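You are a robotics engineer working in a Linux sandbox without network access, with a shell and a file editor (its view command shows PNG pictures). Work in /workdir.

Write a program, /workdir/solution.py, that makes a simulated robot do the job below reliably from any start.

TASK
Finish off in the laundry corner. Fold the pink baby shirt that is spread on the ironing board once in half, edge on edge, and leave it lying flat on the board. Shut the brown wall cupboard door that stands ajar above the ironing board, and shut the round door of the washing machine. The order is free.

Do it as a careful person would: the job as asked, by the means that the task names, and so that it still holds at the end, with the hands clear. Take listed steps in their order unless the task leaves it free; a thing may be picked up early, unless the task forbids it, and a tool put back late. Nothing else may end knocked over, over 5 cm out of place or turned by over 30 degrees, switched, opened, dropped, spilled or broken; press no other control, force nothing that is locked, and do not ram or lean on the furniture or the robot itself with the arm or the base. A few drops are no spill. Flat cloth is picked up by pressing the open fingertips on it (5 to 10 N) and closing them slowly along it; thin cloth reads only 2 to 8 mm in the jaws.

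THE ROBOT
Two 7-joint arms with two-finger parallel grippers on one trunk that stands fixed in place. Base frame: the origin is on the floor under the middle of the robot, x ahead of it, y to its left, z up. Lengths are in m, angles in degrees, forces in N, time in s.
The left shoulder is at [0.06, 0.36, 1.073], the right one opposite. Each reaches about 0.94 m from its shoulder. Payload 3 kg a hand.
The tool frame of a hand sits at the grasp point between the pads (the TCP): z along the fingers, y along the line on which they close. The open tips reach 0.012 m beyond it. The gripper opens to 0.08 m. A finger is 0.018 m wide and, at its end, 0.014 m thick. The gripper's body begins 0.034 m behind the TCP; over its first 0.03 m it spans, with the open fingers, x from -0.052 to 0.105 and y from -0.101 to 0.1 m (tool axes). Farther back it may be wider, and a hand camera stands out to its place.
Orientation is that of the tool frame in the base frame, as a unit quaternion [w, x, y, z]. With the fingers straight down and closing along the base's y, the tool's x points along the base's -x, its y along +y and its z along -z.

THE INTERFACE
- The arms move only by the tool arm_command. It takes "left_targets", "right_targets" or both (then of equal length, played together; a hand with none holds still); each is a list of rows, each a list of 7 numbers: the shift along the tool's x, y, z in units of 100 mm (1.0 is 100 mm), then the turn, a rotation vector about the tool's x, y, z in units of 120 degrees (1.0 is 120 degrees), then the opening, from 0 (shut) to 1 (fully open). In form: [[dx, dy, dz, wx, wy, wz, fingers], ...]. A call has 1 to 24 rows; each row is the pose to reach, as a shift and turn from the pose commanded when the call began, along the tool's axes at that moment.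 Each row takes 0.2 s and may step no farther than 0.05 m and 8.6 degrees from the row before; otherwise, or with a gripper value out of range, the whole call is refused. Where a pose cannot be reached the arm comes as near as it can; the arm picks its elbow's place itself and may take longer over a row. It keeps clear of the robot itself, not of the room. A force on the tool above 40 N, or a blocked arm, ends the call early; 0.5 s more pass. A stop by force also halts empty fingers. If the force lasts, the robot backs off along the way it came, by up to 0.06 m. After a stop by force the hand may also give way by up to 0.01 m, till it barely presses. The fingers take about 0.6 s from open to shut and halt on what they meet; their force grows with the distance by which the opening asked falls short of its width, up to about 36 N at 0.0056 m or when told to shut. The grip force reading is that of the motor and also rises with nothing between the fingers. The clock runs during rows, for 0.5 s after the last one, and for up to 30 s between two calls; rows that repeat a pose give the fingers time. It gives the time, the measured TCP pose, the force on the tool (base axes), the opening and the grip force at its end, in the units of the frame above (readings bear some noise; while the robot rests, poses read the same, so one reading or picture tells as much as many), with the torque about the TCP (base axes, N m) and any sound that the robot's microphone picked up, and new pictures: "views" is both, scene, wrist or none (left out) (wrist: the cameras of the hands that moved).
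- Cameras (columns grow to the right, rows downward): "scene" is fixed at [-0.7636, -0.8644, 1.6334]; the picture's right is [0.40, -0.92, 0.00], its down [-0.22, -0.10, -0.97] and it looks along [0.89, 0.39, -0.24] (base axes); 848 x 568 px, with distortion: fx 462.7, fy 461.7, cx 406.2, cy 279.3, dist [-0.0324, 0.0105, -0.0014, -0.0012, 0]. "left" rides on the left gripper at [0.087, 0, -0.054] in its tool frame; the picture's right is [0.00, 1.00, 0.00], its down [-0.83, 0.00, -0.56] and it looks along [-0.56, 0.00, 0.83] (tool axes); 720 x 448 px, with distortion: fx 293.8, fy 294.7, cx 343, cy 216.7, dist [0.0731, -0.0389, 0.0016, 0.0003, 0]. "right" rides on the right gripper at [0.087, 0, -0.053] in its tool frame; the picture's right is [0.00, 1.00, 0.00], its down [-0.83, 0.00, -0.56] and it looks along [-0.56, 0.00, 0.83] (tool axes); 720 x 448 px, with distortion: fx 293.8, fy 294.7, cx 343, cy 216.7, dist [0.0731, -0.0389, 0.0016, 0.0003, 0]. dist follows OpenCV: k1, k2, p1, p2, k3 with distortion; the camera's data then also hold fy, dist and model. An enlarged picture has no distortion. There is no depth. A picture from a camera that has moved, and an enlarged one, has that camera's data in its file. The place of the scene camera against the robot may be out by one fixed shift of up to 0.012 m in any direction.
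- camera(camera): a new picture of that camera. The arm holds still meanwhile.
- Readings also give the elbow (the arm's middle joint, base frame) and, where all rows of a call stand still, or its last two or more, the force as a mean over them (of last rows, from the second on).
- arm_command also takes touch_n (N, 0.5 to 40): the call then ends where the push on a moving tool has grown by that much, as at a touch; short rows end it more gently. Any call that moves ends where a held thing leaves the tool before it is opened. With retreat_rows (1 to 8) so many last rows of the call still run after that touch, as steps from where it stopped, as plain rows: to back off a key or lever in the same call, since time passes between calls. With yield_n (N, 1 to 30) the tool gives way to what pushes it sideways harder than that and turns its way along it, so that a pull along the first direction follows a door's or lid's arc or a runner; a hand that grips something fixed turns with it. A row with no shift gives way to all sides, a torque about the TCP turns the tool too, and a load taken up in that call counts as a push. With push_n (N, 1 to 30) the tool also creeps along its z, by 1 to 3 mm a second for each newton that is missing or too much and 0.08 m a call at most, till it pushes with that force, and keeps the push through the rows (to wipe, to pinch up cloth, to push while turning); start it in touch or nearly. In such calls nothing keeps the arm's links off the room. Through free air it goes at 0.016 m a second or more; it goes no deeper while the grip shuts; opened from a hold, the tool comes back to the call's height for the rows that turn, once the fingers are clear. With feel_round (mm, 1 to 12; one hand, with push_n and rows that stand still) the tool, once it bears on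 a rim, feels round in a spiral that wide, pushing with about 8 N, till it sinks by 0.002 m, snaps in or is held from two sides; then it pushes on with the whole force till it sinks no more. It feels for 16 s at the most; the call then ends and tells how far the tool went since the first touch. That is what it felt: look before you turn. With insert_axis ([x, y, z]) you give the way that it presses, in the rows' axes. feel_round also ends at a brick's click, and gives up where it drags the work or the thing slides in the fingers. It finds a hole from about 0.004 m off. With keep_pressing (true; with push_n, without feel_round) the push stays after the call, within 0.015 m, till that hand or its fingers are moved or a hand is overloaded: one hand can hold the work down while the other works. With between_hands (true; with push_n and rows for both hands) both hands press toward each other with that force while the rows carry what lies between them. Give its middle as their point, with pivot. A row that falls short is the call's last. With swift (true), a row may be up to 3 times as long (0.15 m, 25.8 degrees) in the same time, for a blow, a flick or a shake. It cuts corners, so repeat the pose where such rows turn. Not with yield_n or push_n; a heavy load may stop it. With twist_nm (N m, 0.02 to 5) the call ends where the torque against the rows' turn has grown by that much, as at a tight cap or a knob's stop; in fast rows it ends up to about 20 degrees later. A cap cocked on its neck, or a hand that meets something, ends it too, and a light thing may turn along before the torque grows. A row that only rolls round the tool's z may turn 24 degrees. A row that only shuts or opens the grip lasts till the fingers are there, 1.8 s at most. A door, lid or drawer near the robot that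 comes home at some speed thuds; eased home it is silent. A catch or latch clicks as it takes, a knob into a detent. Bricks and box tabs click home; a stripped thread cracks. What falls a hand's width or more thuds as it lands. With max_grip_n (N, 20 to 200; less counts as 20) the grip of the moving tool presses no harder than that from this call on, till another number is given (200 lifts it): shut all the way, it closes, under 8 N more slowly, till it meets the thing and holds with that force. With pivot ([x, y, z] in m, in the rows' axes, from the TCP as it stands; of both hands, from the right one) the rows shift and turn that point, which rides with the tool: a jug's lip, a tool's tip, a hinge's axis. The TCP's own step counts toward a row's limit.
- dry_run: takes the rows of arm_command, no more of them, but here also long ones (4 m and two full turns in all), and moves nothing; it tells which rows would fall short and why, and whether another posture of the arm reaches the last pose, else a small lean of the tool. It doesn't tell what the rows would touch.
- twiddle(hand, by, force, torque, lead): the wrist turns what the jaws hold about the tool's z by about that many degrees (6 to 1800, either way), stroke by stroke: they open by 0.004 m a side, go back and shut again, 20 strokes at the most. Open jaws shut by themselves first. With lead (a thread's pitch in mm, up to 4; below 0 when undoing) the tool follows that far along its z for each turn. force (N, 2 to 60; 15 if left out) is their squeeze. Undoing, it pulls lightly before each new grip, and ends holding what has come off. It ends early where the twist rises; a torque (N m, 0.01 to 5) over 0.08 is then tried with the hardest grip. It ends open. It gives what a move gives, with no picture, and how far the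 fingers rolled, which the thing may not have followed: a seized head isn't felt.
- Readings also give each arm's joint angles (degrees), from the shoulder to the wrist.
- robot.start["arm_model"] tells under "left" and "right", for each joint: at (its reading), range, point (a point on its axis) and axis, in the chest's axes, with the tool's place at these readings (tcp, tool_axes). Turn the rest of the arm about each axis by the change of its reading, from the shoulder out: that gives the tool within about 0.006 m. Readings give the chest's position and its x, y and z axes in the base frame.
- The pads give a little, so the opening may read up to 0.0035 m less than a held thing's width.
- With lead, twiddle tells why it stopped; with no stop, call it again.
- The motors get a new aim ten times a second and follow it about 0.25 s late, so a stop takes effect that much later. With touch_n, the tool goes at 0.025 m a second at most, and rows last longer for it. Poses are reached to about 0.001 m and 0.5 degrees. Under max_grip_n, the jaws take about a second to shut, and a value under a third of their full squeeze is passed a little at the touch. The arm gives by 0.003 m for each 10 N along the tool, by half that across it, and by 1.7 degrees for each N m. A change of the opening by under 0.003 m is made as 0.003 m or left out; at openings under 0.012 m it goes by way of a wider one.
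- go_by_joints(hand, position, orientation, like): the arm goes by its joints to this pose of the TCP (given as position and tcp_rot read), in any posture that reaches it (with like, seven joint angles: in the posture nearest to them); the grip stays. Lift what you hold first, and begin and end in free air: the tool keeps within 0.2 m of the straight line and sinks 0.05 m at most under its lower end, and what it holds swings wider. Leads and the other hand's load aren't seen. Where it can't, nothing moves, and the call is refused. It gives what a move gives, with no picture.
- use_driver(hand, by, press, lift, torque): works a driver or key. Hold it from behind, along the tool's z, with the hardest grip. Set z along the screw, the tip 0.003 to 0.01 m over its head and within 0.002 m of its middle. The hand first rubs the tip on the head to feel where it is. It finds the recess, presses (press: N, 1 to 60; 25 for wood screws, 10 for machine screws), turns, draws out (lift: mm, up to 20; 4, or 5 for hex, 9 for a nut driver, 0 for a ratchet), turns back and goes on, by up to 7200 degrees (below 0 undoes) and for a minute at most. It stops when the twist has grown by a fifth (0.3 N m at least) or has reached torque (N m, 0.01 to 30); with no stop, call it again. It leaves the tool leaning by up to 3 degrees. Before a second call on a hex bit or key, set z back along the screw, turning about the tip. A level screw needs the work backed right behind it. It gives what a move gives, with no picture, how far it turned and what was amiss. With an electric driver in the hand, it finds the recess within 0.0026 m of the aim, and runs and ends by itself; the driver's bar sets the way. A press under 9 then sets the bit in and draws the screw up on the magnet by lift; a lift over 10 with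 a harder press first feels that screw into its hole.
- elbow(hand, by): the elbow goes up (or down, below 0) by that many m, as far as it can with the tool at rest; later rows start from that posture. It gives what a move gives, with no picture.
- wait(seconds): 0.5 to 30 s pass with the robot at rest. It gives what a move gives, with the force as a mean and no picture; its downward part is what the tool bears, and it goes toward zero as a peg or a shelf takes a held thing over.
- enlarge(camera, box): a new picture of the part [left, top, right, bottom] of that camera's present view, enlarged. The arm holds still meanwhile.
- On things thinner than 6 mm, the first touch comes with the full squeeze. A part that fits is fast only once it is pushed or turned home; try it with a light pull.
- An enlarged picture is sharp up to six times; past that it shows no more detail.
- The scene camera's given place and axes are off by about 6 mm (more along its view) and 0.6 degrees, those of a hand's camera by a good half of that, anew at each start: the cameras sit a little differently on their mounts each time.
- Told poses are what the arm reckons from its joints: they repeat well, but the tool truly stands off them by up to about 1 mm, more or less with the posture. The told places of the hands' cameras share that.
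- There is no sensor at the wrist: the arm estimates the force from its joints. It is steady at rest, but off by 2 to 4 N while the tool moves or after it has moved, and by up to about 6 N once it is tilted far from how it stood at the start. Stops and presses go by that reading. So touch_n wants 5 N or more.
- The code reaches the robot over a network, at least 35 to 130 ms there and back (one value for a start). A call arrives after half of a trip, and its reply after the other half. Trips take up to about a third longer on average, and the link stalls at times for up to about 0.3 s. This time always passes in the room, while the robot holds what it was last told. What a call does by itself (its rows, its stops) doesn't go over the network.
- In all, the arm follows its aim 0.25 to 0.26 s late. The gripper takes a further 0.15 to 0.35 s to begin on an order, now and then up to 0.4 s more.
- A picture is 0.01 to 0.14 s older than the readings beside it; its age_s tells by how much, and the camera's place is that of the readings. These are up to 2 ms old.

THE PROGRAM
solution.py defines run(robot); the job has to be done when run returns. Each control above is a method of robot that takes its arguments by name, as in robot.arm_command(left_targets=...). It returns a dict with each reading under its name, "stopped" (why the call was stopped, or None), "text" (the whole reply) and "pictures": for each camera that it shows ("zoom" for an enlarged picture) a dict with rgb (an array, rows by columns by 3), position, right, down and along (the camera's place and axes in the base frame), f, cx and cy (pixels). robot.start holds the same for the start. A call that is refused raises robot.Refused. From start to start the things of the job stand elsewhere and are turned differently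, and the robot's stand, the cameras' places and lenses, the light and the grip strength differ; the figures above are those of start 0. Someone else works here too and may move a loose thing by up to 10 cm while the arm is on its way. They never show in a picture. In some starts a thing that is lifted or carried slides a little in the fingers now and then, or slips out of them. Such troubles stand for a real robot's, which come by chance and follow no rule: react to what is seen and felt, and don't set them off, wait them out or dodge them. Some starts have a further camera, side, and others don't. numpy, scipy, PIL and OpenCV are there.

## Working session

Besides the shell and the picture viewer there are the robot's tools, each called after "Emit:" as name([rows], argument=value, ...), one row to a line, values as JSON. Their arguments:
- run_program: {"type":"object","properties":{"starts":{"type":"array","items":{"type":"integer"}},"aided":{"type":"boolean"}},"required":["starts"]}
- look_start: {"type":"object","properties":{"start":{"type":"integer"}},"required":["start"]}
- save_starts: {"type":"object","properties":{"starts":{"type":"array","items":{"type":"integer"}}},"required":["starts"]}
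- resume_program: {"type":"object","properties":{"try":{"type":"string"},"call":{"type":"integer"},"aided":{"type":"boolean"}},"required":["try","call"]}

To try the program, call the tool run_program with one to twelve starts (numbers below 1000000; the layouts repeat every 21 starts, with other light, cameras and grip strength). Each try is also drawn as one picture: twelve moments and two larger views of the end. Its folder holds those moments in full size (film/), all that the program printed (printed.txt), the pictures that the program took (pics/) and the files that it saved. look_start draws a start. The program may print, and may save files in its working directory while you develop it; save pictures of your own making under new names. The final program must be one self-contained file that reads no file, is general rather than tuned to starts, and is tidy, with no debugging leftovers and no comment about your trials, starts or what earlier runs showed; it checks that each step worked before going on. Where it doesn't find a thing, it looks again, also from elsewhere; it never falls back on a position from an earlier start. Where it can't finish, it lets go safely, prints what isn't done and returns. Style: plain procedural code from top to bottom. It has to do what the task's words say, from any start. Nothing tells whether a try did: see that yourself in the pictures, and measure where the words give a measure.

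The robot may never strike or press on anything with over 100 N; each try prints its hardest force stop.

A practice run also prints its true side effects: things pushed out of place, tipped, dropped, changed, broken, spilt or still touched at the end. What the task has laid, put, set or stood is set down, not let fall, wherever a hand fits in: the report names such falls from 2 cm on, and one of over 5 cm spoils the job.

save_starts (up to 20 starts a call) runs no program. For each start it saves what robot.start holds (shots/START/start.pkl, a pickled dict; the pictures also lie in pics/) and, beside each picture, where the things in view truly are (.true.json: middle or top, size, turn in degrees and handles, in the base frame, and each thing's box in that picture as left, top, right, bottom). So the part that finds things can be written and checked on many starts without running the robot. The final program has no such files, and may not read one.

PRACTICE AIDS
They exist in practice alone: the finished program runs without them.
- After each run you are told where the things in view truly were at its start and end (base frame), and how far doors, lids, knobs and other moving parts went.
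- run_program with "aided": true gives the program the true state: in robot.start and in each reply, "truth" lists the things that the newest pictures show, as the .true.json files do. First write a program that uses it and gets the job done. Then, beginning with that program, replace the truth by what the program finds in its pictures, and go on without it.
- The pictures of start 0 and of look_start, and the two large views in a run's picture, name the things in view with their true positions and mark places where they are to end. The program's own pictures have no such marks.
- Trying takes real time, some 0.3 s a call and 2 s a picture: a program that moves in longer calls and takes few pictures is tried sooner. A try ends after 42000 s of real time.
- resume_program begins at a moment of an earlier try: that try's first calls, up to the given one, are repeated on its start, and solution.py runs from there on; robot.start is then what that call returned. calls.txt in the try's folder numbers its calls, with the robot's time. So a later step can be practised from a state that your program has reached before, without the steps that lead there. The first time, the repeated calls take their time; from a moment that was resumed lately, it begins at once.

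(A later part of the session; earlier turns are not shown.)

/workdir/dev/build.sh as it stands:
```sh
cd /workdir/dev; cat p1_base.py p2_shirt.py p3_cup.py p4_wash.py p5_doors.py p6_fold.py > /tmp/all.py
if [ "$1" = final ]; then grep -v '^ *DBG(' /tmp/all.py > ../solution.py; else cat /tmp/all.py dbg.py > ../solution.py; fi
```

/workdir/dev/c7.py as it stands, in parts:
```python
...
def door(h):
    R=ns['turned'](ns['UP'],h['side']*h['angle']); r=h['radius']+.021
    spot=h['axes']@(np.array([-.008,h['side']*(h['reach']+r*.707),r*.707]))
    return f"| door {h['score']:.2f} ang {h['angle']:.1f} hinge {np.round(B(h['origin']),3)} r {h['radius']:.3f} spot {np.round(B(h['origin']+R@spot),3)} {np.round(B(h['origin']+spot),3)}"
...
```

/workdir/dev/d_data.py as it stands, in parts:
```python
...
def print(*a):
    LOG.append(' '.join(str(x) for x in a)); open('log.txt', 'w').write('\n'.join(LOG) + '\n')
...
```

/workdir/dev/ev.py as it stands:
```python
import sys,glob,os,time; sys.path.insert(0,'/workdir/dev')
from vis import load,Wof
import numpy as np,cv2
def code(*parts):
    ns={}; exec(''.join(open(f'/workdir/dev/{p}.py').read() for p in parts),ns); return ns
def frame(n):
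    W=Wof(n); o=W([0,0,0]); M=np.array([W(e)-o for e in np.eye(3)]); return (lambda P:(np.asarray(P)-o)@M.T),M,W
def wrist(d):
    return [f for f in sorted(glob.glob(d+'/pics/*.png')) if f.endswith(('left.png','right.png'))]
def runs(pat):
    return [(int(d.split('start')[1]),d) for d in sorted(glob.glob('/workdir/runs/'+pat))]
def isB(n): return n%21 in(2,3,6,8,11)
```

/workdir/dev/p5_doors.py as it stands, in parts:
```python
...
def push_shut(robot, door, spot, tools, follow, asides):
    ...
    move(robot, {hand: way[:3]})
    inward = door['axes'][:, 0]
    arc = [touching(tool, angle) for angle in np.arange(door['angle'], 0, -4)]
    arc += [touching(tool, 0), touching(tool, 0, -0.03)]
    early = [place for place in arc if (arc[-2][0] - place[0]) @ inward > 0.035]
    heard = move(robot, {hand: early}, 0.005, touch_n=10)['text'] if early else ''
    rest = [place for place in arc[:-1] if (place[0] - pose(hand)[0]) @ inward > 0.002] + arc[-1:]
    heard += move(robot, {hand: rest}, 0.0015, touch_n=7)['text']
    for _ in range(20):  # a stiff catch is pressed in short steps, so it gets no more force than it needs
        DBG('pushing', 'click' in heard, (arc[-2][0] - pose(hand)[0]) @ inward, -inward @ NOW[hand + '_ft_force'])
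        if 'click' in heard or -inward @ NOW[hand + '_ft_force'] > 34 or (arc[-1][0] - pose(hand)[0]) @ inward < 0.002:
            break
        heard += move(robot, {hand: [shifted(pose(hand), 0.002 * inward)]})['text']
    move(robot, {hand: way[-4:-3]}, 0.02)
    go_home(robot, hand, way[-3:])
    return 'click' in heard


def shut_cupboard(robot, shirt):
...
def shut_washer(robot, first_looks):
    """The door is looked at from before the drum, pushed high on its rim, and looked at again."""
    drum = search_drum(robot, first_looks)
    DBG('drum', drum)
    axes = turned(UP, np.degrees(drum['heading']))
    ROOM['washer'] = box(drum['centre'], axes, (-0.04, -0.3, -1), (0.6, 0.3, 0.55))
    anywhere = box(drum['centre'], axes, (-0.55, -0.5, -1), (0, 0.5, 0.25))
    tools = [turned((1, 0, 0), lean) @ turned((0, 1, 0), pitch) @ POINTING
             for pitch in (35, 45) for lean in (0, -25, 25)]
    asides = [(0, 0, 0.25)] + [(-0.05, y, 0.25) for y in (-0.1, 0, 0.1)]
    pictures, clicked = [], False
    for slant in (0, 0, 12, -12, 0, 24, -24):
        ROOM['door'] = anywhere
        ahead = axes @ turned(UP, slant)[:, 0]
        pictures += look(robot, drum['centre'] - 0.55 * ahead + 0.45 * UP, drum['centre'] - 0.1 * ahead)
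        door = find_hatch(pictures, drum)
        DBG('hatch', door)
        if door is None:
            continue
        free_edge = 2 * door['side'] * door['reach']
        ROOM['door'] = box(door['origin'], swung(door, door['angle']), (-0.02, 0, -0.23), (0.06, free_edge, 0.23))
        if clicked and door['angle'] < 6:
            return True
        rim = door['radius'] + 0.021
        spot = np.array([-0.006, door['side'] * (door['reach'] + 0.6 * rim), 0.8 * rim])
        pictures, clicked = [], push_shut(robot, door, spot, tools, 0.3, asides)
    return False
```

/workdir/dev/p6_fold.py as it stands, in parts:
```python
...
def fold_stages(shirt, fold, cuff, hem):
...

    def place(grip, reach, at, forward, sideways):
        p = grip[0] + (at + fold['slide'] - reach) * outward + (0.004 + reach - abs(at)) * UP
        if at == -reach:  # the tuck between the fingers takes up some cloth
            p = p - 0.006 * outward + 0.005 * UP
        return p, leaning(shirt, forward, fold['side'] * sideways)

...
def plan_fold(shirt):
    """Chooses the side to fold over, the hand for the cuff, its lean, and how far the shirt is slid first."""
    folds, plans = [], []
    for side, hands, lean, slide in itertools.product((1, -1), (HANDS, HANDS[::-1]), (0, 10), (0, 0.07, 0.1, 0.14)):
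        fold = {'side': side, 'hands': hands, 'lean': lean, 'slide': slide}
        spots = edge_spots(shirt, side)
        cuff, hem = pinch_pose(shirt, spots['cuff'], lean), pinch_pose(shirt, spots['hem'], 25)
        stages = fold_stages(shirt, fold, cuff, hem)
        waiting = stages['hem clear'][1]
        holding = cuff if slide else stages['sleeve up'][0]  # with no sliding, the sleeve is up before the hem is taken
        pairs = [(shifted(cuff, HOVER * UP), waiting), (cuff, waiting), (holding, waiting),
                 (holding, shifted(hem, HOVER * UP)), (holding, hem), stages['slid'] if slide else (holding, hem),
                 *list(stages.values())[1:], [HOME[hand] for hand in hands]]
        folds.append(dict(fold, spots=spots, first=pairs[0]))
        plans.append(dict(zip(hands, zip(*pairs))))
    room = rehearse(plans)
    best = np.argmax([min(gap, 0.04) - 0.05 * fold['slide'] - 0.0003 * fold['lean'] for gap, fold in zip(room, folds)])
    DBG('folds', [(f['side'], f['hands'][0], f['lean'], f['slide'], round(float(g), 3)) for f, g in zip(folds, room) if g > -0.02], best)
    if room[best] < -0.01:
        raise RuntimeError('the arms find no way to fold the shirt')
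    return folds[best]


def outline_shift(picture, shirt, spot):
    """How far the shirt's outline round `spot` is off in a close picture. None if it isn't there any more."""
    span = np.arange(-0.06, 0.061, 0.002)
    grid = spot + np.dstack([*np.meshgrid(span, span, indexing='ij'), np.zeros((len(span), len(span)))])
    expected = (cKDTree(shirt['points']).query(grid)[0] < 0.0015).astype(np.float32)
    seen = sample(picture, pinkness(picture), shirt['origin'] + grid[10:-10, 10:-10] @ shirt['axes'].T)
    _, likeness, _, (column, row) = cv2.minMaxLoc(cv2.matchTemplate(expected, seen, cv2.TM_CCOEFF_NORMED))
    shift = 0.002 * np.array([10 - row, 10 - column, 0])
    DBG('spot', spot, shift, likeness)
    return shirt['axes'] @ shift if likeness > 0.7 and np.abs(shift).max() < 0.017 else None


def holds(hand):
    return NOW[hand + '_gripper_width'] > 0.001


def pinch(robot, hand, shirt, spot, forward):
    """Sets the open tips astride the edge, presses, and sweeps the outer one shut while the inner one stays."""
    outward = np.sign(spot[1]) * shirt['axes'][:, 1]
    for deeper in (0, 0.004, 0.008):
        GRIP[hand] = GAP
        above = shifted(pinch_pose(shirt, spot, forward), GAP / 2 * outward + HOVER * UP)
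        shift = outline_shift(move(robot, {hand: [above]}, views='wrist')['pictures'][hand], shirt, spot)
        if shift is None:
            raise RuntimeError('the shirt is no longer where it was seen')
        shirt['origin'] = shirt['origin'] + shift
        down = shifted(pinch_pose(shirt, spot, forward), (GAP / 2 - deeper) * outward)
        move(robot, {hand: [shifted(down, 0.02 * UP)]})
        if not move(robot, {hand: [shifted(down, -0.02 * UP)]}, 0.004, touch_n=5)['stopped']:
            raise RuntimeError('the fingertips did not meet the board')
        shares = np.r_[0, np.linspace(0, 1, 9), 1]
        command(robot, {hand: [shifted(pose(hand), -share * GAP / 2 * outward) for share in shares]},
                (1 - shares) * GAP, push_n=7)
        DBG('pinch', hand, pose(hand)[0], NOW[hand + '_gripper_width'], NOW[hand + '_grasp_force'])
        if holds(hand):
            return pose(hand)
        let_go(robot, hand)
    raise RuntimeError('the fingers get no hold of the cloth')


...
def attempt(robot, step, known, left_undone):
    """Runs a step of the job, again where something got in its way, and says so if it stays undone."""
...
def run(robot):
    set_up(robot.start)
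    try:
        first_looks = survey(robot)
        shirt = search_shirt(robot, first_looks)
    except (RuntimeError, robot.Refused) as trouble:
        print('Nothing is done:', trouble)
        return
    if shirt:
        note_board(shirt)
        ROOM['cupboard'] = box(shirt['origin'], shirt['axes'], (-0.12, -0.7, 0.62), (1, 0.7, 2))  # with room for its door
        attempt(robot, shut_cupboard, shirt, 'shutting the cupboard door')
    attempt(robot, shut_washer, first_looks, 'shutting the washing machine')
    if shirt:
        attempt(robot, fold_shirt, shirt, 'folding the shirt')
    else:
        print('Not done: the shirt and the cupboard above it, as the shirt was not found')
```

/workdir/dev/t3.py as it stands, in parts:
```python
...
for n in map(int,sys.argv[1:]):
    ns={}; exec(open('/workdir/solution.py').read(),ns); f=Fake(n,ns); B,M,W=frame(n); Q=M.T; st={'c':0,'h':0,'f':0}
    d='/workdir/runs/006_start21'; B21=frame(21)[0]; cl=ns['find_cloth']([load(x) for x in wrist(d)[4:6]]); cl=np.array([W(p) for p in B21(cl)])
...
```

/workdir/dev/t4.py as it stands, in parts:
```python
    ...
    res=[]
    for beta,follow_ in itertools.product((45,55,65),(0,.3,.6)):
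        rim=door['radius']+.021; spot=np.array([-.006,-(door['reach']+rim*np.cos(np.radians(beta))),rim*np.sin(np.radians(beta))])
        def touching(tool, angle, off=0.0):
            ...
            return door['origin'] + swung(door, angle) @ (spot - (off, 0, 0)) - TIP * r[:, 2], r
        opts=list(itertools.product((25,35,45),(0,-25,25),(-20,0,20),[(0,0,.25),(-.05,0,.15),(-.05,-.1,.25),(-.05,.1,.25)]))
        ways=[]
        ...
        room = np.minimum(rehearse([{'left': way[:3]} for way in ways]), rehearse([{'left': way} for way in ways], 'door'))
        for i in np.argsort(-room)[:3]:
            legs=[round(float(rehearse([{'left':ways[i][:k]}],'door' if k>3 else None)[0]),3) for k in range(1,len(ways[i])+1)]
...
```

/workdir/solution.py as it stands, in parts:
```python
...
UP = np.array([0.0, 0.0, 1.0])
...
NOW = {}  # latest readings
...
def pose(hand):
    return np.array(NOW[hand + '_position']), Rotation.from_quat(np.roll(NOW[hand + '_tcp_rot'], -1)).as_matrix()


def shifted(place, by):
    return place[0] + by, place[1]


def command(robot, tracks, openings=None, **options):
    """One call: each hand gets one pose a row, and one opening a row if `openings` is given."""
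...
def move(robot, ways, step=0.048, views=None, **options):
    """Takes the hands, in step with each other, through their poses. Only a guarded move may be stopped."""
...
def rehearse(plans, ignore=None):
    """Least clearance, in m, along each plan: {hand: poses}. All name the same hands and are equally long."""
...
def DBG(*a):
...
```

View /workdir/view/a.png

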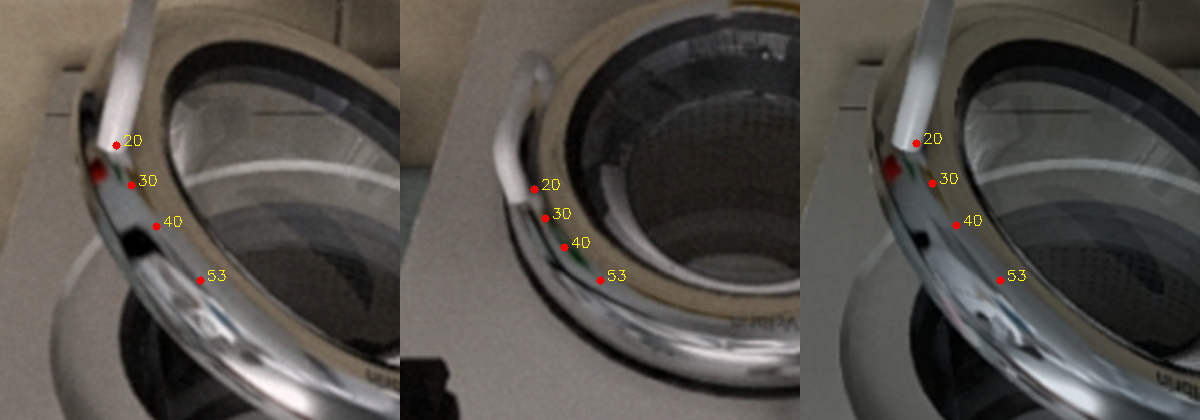

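```bash
cd /workdir/dev; python3 - <<'EOF'
p='p5_doors.py'; s=open(p).read()
old=s[s.index("    for _ in range(20):  # a stiff"):s.index("    move(robot, {hand: way[-4:-3]}, 0.02)")]
new='''    for _ in range(20):  # a stiff catch is pressed in short steps, so it gets no more force than it needs
        DBG('pushing', 'click' in heard, (arc[-2][0] - pose(hand)[0]) @ inward, -inward @ NOW[hand + '_ft_force'])
        if 'click' in heard or -inward @ NOW[hand + '_ft_force'] > 36 or (arc[-1][0] - pose(hand)[0]) @ inward < 0.002:
            break
        reply = command(robot, {hand: [shifted(pose(hand), 0.0015 * inward)]})
        heard += reply['text']
        if reply['stopped']:
            DBG('latch stop', 'click' in heard, reply['stopped'][:90])
            break
'''
s=s.replace(old,new.replace('range(20)','range(25)'))
s=s.replace("if clicked and door['angle'] < 6:","if door['angle'] < (4 if clicked else 1.2):")
s=s.replace("""        rim = door['radius'] + 0.021
        spot = np.array([-0.006, door['side'] * (door['reach'] + 0.6 * rim), 0.8 * rim])
""","""        rim = door['radius'] + 0.028
        spot = np.array([-0.006, door['side'] * (door['reach'] + 0.83 * rim), 0.55 * rim])
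""")
s=s.replace("pushed high on its rim, and looked at again","pushed on its rim above the handle, and looked at again")
open(p,'w').write(s)

p='p6_fold.py'; s=open(p).read()
s=s.replace("(0, 0.07, 0.1, 0.14)","(0, 0.1, 0.14, 0.17)")
s=s.replace("min(gap, 0.04) - 0.05 * fold['slide'] - 0.0003","min(gap, 0.012) - 0.1 * fold['slide'] - 0.0003")
s=s.replace("""    span = np.arange(-0.06, 0.061, 0.002)""","""    span = np.arange(-0.07, 0.071, 0.002)""")
s=s.replace("grid[10:-10, 10:-10]","grid[15:-15, 15:-15]").replace("np.array([10 - row, 10 - column, 0])","np.array([15 - row, 15 - column, 0])").replace("np.abs(shift).max() < 0.017","np.abs(shift).max() < 0.025")
s=s.replace("""        if holds(hand):
            return pose(hand)
""","""        shirt['origin'][2] += pose(hand)[0][2] - down[0][2]  # the touch tells the height better than the pictures
        if holds(hand):
            return pose(hand)
""")
s=s.replace("""    def place(grip, reach, at, forward, sideways):
        p = grip[0] + (at + fold['slide'] - reach) * outward + (0.004 + reach - abs(at)) * UP
        if at == -reach:  # the tuck between the fingers takes up some cloth
            p = p - 0.006 * outward + 0.005 * UP
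""","""    def place(grip, reach, at, forward, sideways):
        p = grip[0] + (at + fold['slide'] - reach) * outward + (0.004 + reach - abs(at)) * UP
        if at == -reach:  # the tuck between the fingers takes up some cloth
            p = p - (0.012 if grip is cuff else 0.005) * outward + 0.005 * UP
""")
s=s.replace("            room = rehearse(plans)\n            if room.max() > 0:","            room = rehearse(plans, 'door')\n            if room.max() > 0:")
open(p,'w').write(s)
EOF
sed -i 's/(-0.06, 0.061/(-0.07, 0.071/' p6_fold.py; sh build.sh; cd /tmp/w; python3 /workdir/dev/t3.py 0 2 | grep -v eye | cut -c1-400
cd /workdir; python3 - <<'EOF'
s=open('solution.py').read()
s=s.replace("        attempt(robot, shut_cupboard, shirt, 'shutting the cupboard door')\n","").replace("        attempt(robot, fold_shirt, shirt, 'folding the shirt')\n","        pass\n")
open('solution.py','w').write(s)
EOF
```

```text
== 0 sim 142.0 cpu 7.8 arm gap 0.01 (126.9, 5, 7, (np.int64(15), np.int64(5)))
    [11] push right 0.034 25 [ 0.578 -0.336  1.512]
    [54] push left 0.0585 30 [0.96  0.421 0.443]
    [97] folds [(1, 'right', 0, 0.1, -0.014), (1, 'right', 0, 0.14, 0.011), (1, 'right', 0, 0.17, 0.03), (1, 'right', 10, 0.1, -0.013), (1, 'right', 10, 0.14, 0.012), (1, 'right', 10, 0.17, 0.02)] 10
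== 2 sim 159.7 cpu 9.9 arm gap 0.053 (125.3, 4, 11, (np.int64(12), np.int64(23)))
    [10] push left 0.034 25 [0.646 0.471 1.512]
    [65] push left 0.01791 30 [0.381 1.277 0.443]
    [118] folds [(-1, 'left', 0, 0, 0.043), (-1, 'left', 10, 0, 0.044)] 16
```

```bash
cd /workdir; sed -e 's/itertools.product((45,55,65),(0,.3,.6))/itertools.product((33,),(0,.3,.6))/' -e "s/radius'\]+.021/radius']+.028/" -e 's/(25,35,45),(0,-25,25),(-20,0,20)/(25,35,45,52),(0,-25,25,-45,45),(-20,0,20)/' -e 's/argsort(-room)\[:3\]/argsort(-room)[:6]/' dev/t4.py > dev/t4b.py; cd /tmp/w; python3 /workdir/dev/t4b.py 2
```

```text
Traceback (most recent call last):
  File "/workdir/dev/t4b.py", line 12, in <module>
    drum=dict(centre=W([.427,1.038,.443]),heading=np.arctan2(Q[1,0],Q[0,0]),radius=.169); note_washer(drum)
                                                                                          ^^^^^^^^^^^
NameError: name 'note_washer' is not defined. Did you mean: 'shut_washer'?
```

```bash
cd /workdir; sed -i "s/note_washer(drum)/ROOM['washer']=box(drum['centre'],Q,(-0.04,-0.3,-1),(0.6,0.3,0.55))/" dev/t4b.py; cd /tmp/w; python3 /workdir/dev/t4b.py 2
```

```text
2 33 0 (52, -25, 0, (-0.05, -0.1, 0.25)) 0.038 [0.039, 0.039, 0.039, 0.039, 0.039, 0.039, 0.038, 0.038, 0.038, 0.038, 0.038]
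2 33 0 (52, 0, 0, (-0.05, -0.1, 0.25)) 0.038 
2 33 0 (52, -25, 20, (-0.05, -0.1, 0.25)) 0.035 
2 33 0 (45, 0, -20, (-0.05, -0.1, 0.25)) 0.031 
2 33 0 (52, 25, -20, (0, 0, 0.25)) 0.029 
2 33 0 (52, 0, -20, (-0.05, -0.1, 0.25)) 0.029 
2 33 0.3 (52, -25, 20, (-0.05, -0.1, 0.25)) 0.04 [0.046, 0.046, 0.044, 0.046, 0.046, 0.046, 0.04, 0.04, 0.04, 0.04, 0.04]
2 33 0.3 (52, 0, 0, (-0.05, -0.1, 0.25)) 0.038 
2 33 0.3 (52, -25, 0, (-0.05, -0.1, 0.25)) 0.033 
2 33 0.3 (52, 25, -20, (0, 0, 0.25)) 0.029 
2 33 0.3 (52, 0, -20, (-0.05, -0.1, 0.25)) 0.029 
2 33 0.3 (45, 0, 0, (-0.05, -0.1, 0.25)) 0.029 
2 33 0.6 (52, -25, 20, (-0.05, -0.1, 0.25)) 0.04 [0.04, 0.04, 0.04, 0.04, 0.04, 0.04, 0.04, 0.04, 0.04, 0.04, 0.04]
2 33 0.6 (52, 0, 0, (-0.05, -0.1, 0.25)) 0.038 
2 33 0.6 (52, 25, -20, (0, 0, 0.25)) 0.029 
2 33 0.6 (45, 0, 0, (-0.05, -0.1, 0.25)) 0.029 
2 33 0.6 (52, 0, -20, (-0.05, -0.1, 0.25)) 0.029 
2 33 0.6 (45, -25, 20, (-0.05, -0.1, 0.25)) 0.025 
```

Emit:
run_program(starts=[126,133,136,138,128,134,137])

```text
start 126: the program ran to its end; ended at 55 s after 24 calls; force stops 1, the hardest at 40 N; side effects: none; picture: runs/009_start126/film.png
truly, at the start (base frame, m): mending cupboard left door middle [0.397, -0.411, 1.774], turned to 25.0 degrees (shut 0.0, open 100.0); washing machine door middle [0.745, 0.337, 0.442], turned to 30.0 degrees (shut 0.0, open 130.0); pink baby shirt middle [0.418, -0.56, 0.88], its own corners [[0.389, -0.347, 0.882], [0.205, -0.53, 0.881], [0.26, -0.801, 0.882], [0.66, -0.402, 0.882]], 100% lying open; ironing board top top [0.362, -0.599, 0.879], turned -135.0 degrees
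truly, at the end (base frame, m): mending cupboard left door middle [0.397, -0.411, 1.774], turned to 25.0 degrees (shut 0.0, open 100.0); washing machine door middle [0.811, 0.232, 0.442], turned to 0.0 degrees (shut 0.0, open 130.0); pink baby shirt middle [0.418, -0.56, 0.88], its own corners [[0.389, -0.347, 0.882], [0.205, -0.53, 0.881], [0.26, -0.801, 0.882], [0.66, -0.402, 0.882]], 100% lying open; ironing board top top [0.362, -0.599, 0.879], turned -135.0 degrees; washing machine program dial middle [0.811, 0.243, 0.776], turned to 0.0 degrees (shut 0.0, open 315.0)
truly, parts that move: mending cupboard left door turns from 0 (shut) to 100 (open) degrees: 25 at the start, 25 to 25 on the way, 25 at the end; washing machine door turns from 0 (shut) to 130 (open) degrees: 30 at the start, 0 to 30 on the way, 0 at the end; washing machine program dial turns from 0 (shut) to 315 (open) degrees: 0 at the start, 0 to 0 on the way, 0 at the end; washing machine power button slides from 0 (shut) to 2 (open) mm: -0 at the start, -0 to -0 on the way, -0 at the end; washing machine drum turns from 0 (shut) to 120 (open) degrees: 0 at the start, 0 to 0 on the way, 0 at the end; washing machine soap drawer slides from 0 (shut) to 200 (open) mm: 0 at the start, 0 to 0 on the way, 0 at the end

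start 133: the program ran to its end; ended at 59 s after 27 calls; force stops 1, the hardest at 40 N; side effects: none; picture: runs/009_start133/film.png
truly, at the start (base frame, m): mending cupboard left door middle [0.397, -0.411, 1.774], turned to 25.0 degrees (shut 0.0, open 100.0); washing machine door middle [0.745, 0.337, 0.442], turned to 30.0 degrees (shut 0.0, open 130.0); pink baby shirt middle [0.418, -0.56, 0.88], its own corners [[0.389, -0.347, 0.882], [0.205, -0.53, 0.881], [0.26, -0.801, 0.882], [0.66, -0.402, 0.882]], 100% lying open; ironing board top top [0.362, -0.599, 0.879], turned -135.0 degrees; green clothes peg middle [0.522, -0.55, 1.525], turned -134.0 degrees; yellow clothes peg middle [0.556, -0.514, 1.525], turned -134.0 degrees; green clothes peg middle [0.54, -0.534, 1.525], turned -139.0 degrees; yellow clothes peg middle [0.572, -0.5, 1.525], turned -137.0 degrees; blue clothes peg middle [0.591, -0.485, 1.525], turned -133.0 degrees; blue clothes peg middle [0.604, -0.464, 1.525], turned -137.0 degrees; red clothes peg middle [0.624, -0.451, 1.525], turned -132.0 degrees; red clothes peg middle [0.641, -0.431, 1.525], turned -135.0 degrees; green clothes peg middle [0.586, -0.586, 1.525], turned -133.0 degrees; green clothes peg middle [0.569, -0.603, 1.525], turned -135.0 degrees; yellow clothes peg middle [0.609, -0.567, 1.525], turned -131.0 degrees; yellow clothes peg middle [0.625, -0.548, 1.525], turned -133.0 degrees
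truly, at the end (base frame, m): mending cupboard left door middle [0.397, -0.411, 1.774], turned to 25.0 degrees (shut 0.0, open 100.0); washing machine door middle [0.811, 0.232, 0.442], turned to 0.0 degrees (shut 0.0, open 130.0); pink baby shirt middle [0.418, -0.56, 0.88], its own corners [[0.389, -0.347, 0.882], [0.205, -0.53, 0.881], [0.26, -0.801, 0.882], [0.66, -0.402, 0.882]], 100% lying open; ironing board top top [0.362, -0.599, 0.879], turned -135.0 degrees; washing machine program dial middle [0.811, 0.243, 0.776], turned to 0.0 degrees (shut 0.0, open 315.0)
truly, parts that move: mending cupboard left door turns from 0 (shut) to 100 (open) degrees: 25 at the start, 25 to 25 on the way, 25 at the end; washing machine door turns from 0 (shut) to 130 (open) degrees: 30 at the start, -0 to 30 on the way, 0 at the end; washing machine program dial turns from 0 (shut) to 315 (open) degrees: 0 at the start, 0 to 0 on the way, 0 at the end; washing machine power button slides from 0 (shut) to 2 (open) mm: -0 at the start, -0 to -0 on the way, -0 at the end; washing machine drum turns from 0 (shut) to 120 (open) degrees: 0 at the start, 0 to 0 on the way, 0 at the end; washing machine soap drawer slides from 0 (shut) to 200 (open) mm: 0 at the start, 0 to 0 on the way, 0 at the end

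start 136: the program ran to its end; ended at 54 s after 24 calls; force stops 0; side effects: none; picture: runs/009_start136/film.png
truly, at the start (base frame, m): mending cupboard left door middle [0.397, -0.411, 1.774], turned to 25.0 degrees (shut 0.0, open 100.0); washing machine door middle [0.745, 0.337, 0.442], turned to 30.0 degrees (shut 0.0, open 130.0); pink baby shirt middle [0.418, -0.56, 0.88], its own corners [[0.389, -0.347, 0.882], [0.205, -0.53, 0.881], [0.26, -0.801, 0.882], [0.66, -0.402, 0.882]], 100% lying open; ironing board top top [0.362, -0.599, 0.879], turned -135.0 degrees; green clothes peg middle [0.522, -0.55, 1.525], turned -134.0 degrees; yellow clothes peg middle [0.556, -0.514, 1.525], turned -134.0 degrees; green clothes peg middle [0.54, -0.534, 1.525], turned -139.0 degrees; yellow clothes peg middle [0.572, -0.5, 1.525], turned -137.0 degrees; blue clothes peg middle [0.591, -0.485, 1.525], turned -133.0 degrees; blue clothes peg middle [0.604, -0.464, 1.525], turned -137.0 degrees; red clothes peg middle [0.624, -0.451, 1.525], turned -132.0 degrees; green clothes peg middle [0.586, -0.586, 1.525], turned -133.0 degrees; green clothes peg middle [0.569, -0.603, 1.525], turned -135.0 degrees; yellow clothes peg middle [0.609, -0.567, 1.525], turned -131.0 degrees; yellow clothes peg middle [0.625, -0.548, 1.525], turned -133.0 degrees; blue clothes peg middle [0.64, -0.537, 1.525], turned -133.0 degrees
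truly, at the end (base frame, m): mending cupboard left door middle [0.397, -0.411, 1.774], turned to 25.0 degrees (shut 0.0, open 100.0); washing machine door middle [0.811, 0.232, 0.442], turned to 0.0 degrees (shut 0.0, open 130.0); pink baby shirt middle [0.418, -0.56, 0.88], its own corners [[0.389, -0.347, 0.882], [0.205, -0.53, 0.881], [0.26, -0.801, 0.882], [0.66, -0.402, 0.882]], 100% lying open; ironing board top top [0.362, -0.599, 0.879], turned -135.0 degrees; washing machine program dial middle [0.811, 0.243, 0.776], turned to 0.0 degrees (shut 0.0, open 315.0)
truly, parts that move: mending cupboard left door turns from 0 (shut) to 100 (open) degrees: 25 at the start, 25 to 25 on the way, 25 at the end; washing machine door turns from 0 (shut) to 130 (open) degrees: 30 at the start, -0 to 30 on the way, 0 at the end; washing machine program dial turns from 0 (shut) to 315 (open) degrees: 0 at the start, 0 to 0 on the way, 0 at the end; washing machine power button slides from 0 (shut) to 2 (open) mm: -0 at the start, -0 to -0 on the way, -0 at the end; washing machine drum turns from 0 (shut) to 120 (open) degrees: 0 at the start, 0 to 0 on the way, 0 at the end; washing machine soap drawer slides from 0 (shut) to 200 (open) mm: 0 at the start, 0 to 0 on the way, 0 at the end

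start 138: the program ran to its end; ended at 139 s after 88 calls; force stops 2, the hardest at 40 N; side effects: none; picture: runs/009_start138/film.png
truly, at the start (base frame, m): mending cupboard left door middle [0.397, -0.411, 1.774], turned to 25.0 degrees (shut 0.0, open 100.0); washing machine door middle [0.745, 0.337, 0.442], turned to 30.0 degrees (shut 0.0, open 130.0); pink baby shirt middle [0.418, -0.56, 0.88], its own corners [[0.389, -0.347, 0.882], [0.205, -0.53, 0.881], [0.26, -0.801, 0.882], [0.66, -0.402, 0.882]], 100% lying open; ironing board top top [0.362, -0.599, 0.879], turned -135.0 degrees; green clothes peg middle [0.522, -0.55, 1.525], turned -134.0 degrees; yellow clothes peg middle [0.556, -0.514, 1.525], turned -134.0 degrees; green clothes peg middle [0.54, -0.534, 1.525], turned -139.0 degrees; yellow clothes peg middle [0.572, -0.5, 1.525], turned -137.0 degrees; green clothes peg middle [0.586, -0.586, 1.525], turned -133.0 degrees; green clothes peg middle [0.569, -0.603, 1.525], turned -135.0 degrees; yellow clothes peg middle [0.609, -0.567, 1.525], turned -131.0 degrees; yellow clothes peg middle [0.625, -0.548, 1.525], turned -133.0 degrees; blue clothes peg middle [0.64, -0.537, 1.525], turned -133.0 degrees; blue clothes peg middle [0.662, -0.517, 1.525], turned -135.0 degrees; red clothes peg middle [0.677, -0.504, 1.525], turned -132.0 degrees
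truly, at the end (base frame, m): mending cupboard left door middle [0.397, -0.411, 1.774], turned to 25.0 degrees (shut 0.0, open 100.0); washing machine door middle [0.811, 0.232, 0.442], turned to 0.0 degrees (shut 0.0, open 130.0); pink baby shirt middle [0.418, -0.56, 0.88], its own corners [[0.389, -0.347, 0.882], [0.205, -0.53, 0.881], [0.26, -0.801, 0.882], [0.66, -0.402, 0.882]], 100% lying open; ironing board top top [0.362, -0.599, 0.879], turned -135.0 degrees; washing machine program dial middle [0.811, 0.243, 0.776], turned to 0.0 degrees (shut 0.0, open 315.0)
truly, parts that move: mending cupboard left door turns from 0 (shut) to 100 (open) degrees: 25 at the start, 25 to 25 on the way, 25 at the end; washing machine door turns from 0 (shut) to 130 (open) degrees: 30 at the start, 0 to 30 on the way, 0 at the end; washing machine program dial turns from 0 (shut) to 315 (open) degrees: 0 at the start, 0 to 0 on the way, 0 at the end; washing machine power button slides from 0 (shut) to 2 (open) mm: -0 at the start, -0 to -0 on the way, -0 at the end; washing machine soap drawer slides from 0 (shut) to 200 (open) mm: 0 at the start, 0 to 0 on the way, 0 at the end; washing machine drum turns from 0 (shut) to 120 (open) degrees: 0 at the start, 0 to 0 on the way, 0 at the end; washing machine start button slides from 0 (shut) to 2 (open) mm: -0 at the start, -0 to -0 on the way, -0 at the end

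start 128: the program ran to its end; ended at 89 s after 25 calls; force stops 1, the hardest at 40 N; side effects: none; picture: runs/009_start128/film.png
truly, at the start (base frame, m): mending cupboard left door middle [0.571, 0.29, 1.774], turned to 25.0 degrees (shut 0.0, open 100.0); washing machine door middle [0.289, 1.065, 0.442], turned to 30.0 degrees (shut 0.0, open 130.0); pink baby shirt middle [0.692, 0.2, 0.88], its own corners [[0.52, 0.33, 0.882], [0.52, 0.07, 0.881], [0.751, -0.083, 0.882], [0.751, 0.483, 0.882]], 100% lying open; ironing board top top [0.68, 0.132, 0.879], turned -90.0 degrees
truly, at the end (base frame, m): mending cupboard left door middle [0.571, 0.29, 1.774], turned to 25.0 degrees (shut 0.0, open 100.0); washing machine door middle [0.409, 1.038, 0.442], turned to 0.0 degrees (shut 0.0, open 130.0); pink baby shirt middle [0.692, 0.2, 0.88], its own corners [[0.52, 0.33, 0.882], [0.52, 0.07, 0.881], [0.751, -0.083, 0.882], [0.751, 0.483, 0.882]], 100% lying open; ironing board top top [0.68, 0.132, 0.879], turned -90.0 degrees
truly, parts that move: mending cupboard left door turns from 0 (shut) to 100 (open) degrees: 25 at the start, 25 to 25 on the way, 25 at the end; washing machine door turns from 0 (shut) to 130 (open) degrees: 30 at the start, -0 to 30 on the way, 0 at the end; washing machine program dial turns from 0 (shut) to 315 (open) degrees: 0 at the start, 0 to 0 on the way, 0 at the end; washing machine power button slides from 0 (shut) to 2 (open) mm: -0 at the start, -0 to -0 on the way, -0 at the end; washing machine drum turns from 0 (shut) to 120 (open) degrees: 0 at the start, 0 to 0 on the way, 0 at the end; washing machine soap drawer slides from 0 (shut) to 200 (open) mm: 0 at the start, 0 to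 0 on the way, 0 at the end

start 134: the program ran to its end; ended at 90 s after 27 calls; force stops 1, the hardest at 40 N; side effects: none; picture: runs/009_start134/film.png
truly, at the start (base frame, m): mending cupboard left door middle [0.571, 0.29, 1.774], turned to 25.0 degrees (shut 0.0, open 100.0); washing machine door middle [0.289, 1.065, 0.442], turned to 30.0 degrees (shut 0.0, open 130.0); pink baby shirt middle [0.692, 0.2, 0.88], its own corners [[0.52, 0.33, 0.882], [0.52, 0.07, 0.881], [0.751, -0.083, 0.882], [0.751, 0.483, 0.882]], 100% lying open; ironing board top top [0.68, 0.132, 0.879], turned -90.0 degrees
truly, at the end (base frame, m): mending cupboard left door middle [0.571, 0.29, 1.774], turned to 25.0 degrees (shut 0.0, open 100.0); washing machine door middle [0.409, 1.038, 0.442], turned to 0.0 degrees (shut 0.0, open 130.0); pink baby shirt middle [0.692, 0.2, 0.88], its own corners [[0.52, 0.33, 0.882], [0.52, 0.07, 0.881], [0.751, -0.083, 0.882], [0.751, 0.483, 0.882]], 100% lying open; ironing board top top [0.68, 0.132, 0.879], turned -90.0 degrees
truly, parts that move: mending cupboard left door turns from 0 (shut) to 100 (open) degrees: 25 at the start, 25 to 25 on the way, 25 at the end; washing machine door turns from 0 (shut) to 130 (open) degrees: 30 at the start, 0 to 30 on the way, 0 at the end; washing machine program dial turns from 0 (shut) to 315 (open) degrees: 0 at the start, 0 to 0 on the way, 0 at the end; washing machine power button slides from 0 (shut) to 2 (open) mm: -0 at the start, -0 to -0 on the way, -0 at the end; washing machine drum turns from 0 (shut) to 120 (open) degrees: 0 at the start, 0 to 0 on the way, 0 at the end; washing machine soap drawer slides from 0 (shut) to 200 (open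) mm: 0 at the start, 0 to 0 on the way, 0 at the end

start 137: the program ran to its end; ended at 100 s after 31 calls; force stops 0; side effects: none; picture: runs/009_start137/film.png
truly, at the start (base frame, m): mending cupboard left door middle [0.571, 0.29, 1.774], turned to 25.0 degrees (shut 0.0, open 100.0); washing machine door middle [0.289, 1.065, 0.442], turned to 30.0 degrees (shut 0.0, open 130.0); pink baby shirt middle [0.692, 0.2, 0.88], its own corners [[0.52, 0.33, 0.882], [0.52, 0.07, 0.881], [0.751, -0.083, 0.882], [0.751, 0.483, 0.882]], 100% lying open; ironing board top top [0.68, 0.132, 0.879], turned -90.0 degrees
truly, at the end (base frame, m): mending cupboard left door middle [0.571, 0.29, 1.774], turned to 25.0 degrees (shut 0.0, open 100.0); washing machine door middle [0.409, 1.038, 0.442], turned to 0.0 degrees (shut 0.0, open 130.0); pink baby shirt middle [0.692, 0.2, 0.88], its own corners [[0.52, 0.33, 0.882], [0.52, 0.07, 0.881], [0.751, -0.083, 0.882], [0.751, 0.483, 0.882]], 100% lying open; ironing board top top [0.68, 0.132, 0.879], turned -90.0 degrees
truly, parts that move: mending cupboard left door turns from 0 (shut) to 100 (open) degrees: 25 at the start, 25 to 25 on the way, 25 at the end; washing machine door turns from 0 (shut) to 130 (open) degrees: 30 at the start, -0 to 30 on the way, 0 at the end; washing machine program dial turns from 0 (shut) to 315 (open) degrees: 0 at the start, 0 to 0 on the way, 0 at the end; washing machine power button slides from 0 (shut) to 2 (open) mm: -0 at the start, -0 to -0 on the way, -0 at the end; washing machine drum turns from 0 (shut) to 120 (open) degrees: 0 at the start, 0 to 0 on the way, 0 at the end; washing machine soap drawer slides from 0 (shut) to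 200 (open) mm: 0 at the start, 0 to 0 on the way, 0 at the end; washing machine start button slides from 0 (shut) to 2 (open) mm: -0 at the start, -0 to -0 on the way, -0 at the end
```

```bash
cd /workdir; for s in 126 133 136 128 134 137; do echo -n "$s: "; awk '/pushing/{printf "%s:%.1f/%.0f ", substr($3,1,1),$4*1000,$5} /latch/{printf "STOP(%s) ",$4} /push left/{printf "[room %s] ",$4} /hatch \{/{printf "<%s> ",$(NF-2)}' runs/009_start$s/log.txt | cut -c1-260; echo; done; echo 138;  awk '/pushing/{printf "%s:%.1f/%.0f ", substr($3,1,1),$4*1000,$5} !/pushing/{print ""; print substr($0,1,130)}' runs/009_start138/log.txt | grep .
```

```text
126: <angle=29.55> [room 0.05819] F:28.3/1 F:27.7/2 F:26.7/4 F:26.1/7 F:26.0/8 F:25.3/9 F:24.7/11 F:23.7/13 F:23.3/14 F:22.8/17 F:22.2/19 STOP(True) <angle=0.3002> 

133: <angle=29.75> [room 0.06262] F:21.6/4 F:21.1/6 F:20.4/8 F:20.2/9 F:19.6/12 F:19.1/13 F:18.4/16 F:17.7/19 F:17.4/20 F:17.0/21 F:16.7/23 F:16.1/25 F:15.7/27 F:15.2/29 STOP(True) <angle=0.1876> 

136: <angle=29.47> [room 0.05894] F:38.5/6 F:38.0/7 F:37.4/9 F:36.9/10 F:36.0/12 F:35.9/12 F:35.2/15 F:34.7/16 F:33.6/20 F:33.5/21 F:32.7/23 T:21.8/7 <angle=0.158> 

128: <angle=29.34> [room 0.01804] F:40.0/6 F:39.0/8 F:38.6/9 F:37.6/13 F:37.1/15 F:36.6/17 F:36.0/19 F:35.3/21 STOP(True) <angle=0.2033> 

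134: <angle=30.02> [room 0.02556] F:33.7/3 F:33.2/4 F:32.4/7 F:31.9/9 F:31.3/11 F:30.4/13 F:29.5/15 F:28.9/16 F:28.3/19 F:27.9/20 STOP(True) <angle=0.09673> 

137: <angle=29.64> [room 0.0245] F:30.9/6 F:30.4/7 F:29.3/9 F:28.8/11 F:27.9/13 F:27.5/14 F:26.7/17 F:26.2/17 F:25.7/19 F:24.9/21 F:24.3/23 T:13.1/5 <angle=0.6151> 

138
[2] drum score 0.7307
[2] drum {centre=[0.807 0.225 0.463] heading=-0.7796 radius=0.1667}
[15] hatch score 0.8843
[15] hatch {origin=[0.937 0.429 0.463] side=-1 angle=29.98 reach=0.2367 radius=0.1692}
[15] push left 0.06323 29.98 [0.937 0.429 0.463]
F:143.7/0 F:141.7/3 F:140.8/4 F:139.0/5 F:138.2/6 F:136.6/6 F:134.9/6 F:133.7/6 F:131.9/8 F:130.7/8 F:129.6/10 F:128.4/10 F:126.6/10 F:125.4/11 F:124.0/11 F:122.3/12 F:121.1/13 F:119.2/13 F:118.5/14 F:117.0/14 F:115.4/14 F:113.9/14 F:112.3/15 
[44] latch stop False stopped in row 1 (left hand): the force on the tool passed its limit at 40 N (the readings
[58] hatch score 0.8593
[58] hatch {origin=[0.939 0.428 0.463] side=-1 angle=12.37 reach=0.2367 radius=0.1708}
[58] push left 0.06093 12.37 [0.939 0.428 0.463]
F:49.2/2 F:48.3/3 F:46.6/4 F:45.4/3 F:43.5/4 F:41.6/4 F:40.6/4 F:39.1/5 F:37.7/4 F:35.9/4 F:34.8/4 F:32.9/5 F:30.8/5 F:29.6/5 F:28.4/5 F:26.3/4 F:24.8/4 F:23.8/5 F:22.2/5 F:20.1/5 F:18.5/5 F:17.5/5 F:16.2/5 F:14.9/5 F:13.2/5 
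[101] hatch score 0.8779
[101] hatch {origin=[0.94  0.426 0.463] side=-1 angle=11.16 reach=0.2367 radius=0.1714}
[101] push left 0.05895 11.16 [0.94  0.426 0.463]
F:7.0/4 F:6.5/4 F:5.6/6 F:4.9/8 F:4.4/9 F:3.6/12 F:3.2/13 F:2.3/15 F:1.6/17 F:1.4/18 F:0.6/21 
[126] latch stop True stopped in row 1 (left hand): the force on the tool passed its limit at 40 N (the readings
[139] hatch score 0.854
[139] hatch {origin=[0.94  0.427 0.463] side=-1 angle=0.2714 reach=0.2367 radius=0.1711}
```

```bash
cd /workdir; ls runs/009_start138/film; ls runs/009_start138/pics | grep png | tr '\n' ' '; python3 - <<'EOF'
import cv2,glob,numpy as np
fs=sorted(glob.glob('/workdir/runs/009_start138/film/*.png'))
ims=[cv2.imread(f) for f in fs]; print([i.shape for i in ims][:3])
EOF
```

```text
00_0s.png
01_20s.png
02_31s.png
03_42s.png
04_55s.png
05_68s.png
06_74s.png
07_85s.png
08_98s.png
09_115s.png
10_127s.png
11_139s.png
000_left.png 000_right.png 000_scene.png 000_side.png 001_left.png 001_right.png 002_left.png 004_left.png 040_left.png 041_left.png 080_left.png 081_left.png 105_left.png 107_left.png [(400, 640, 3), (400, 640, 3), (400, 640, 3)]
```

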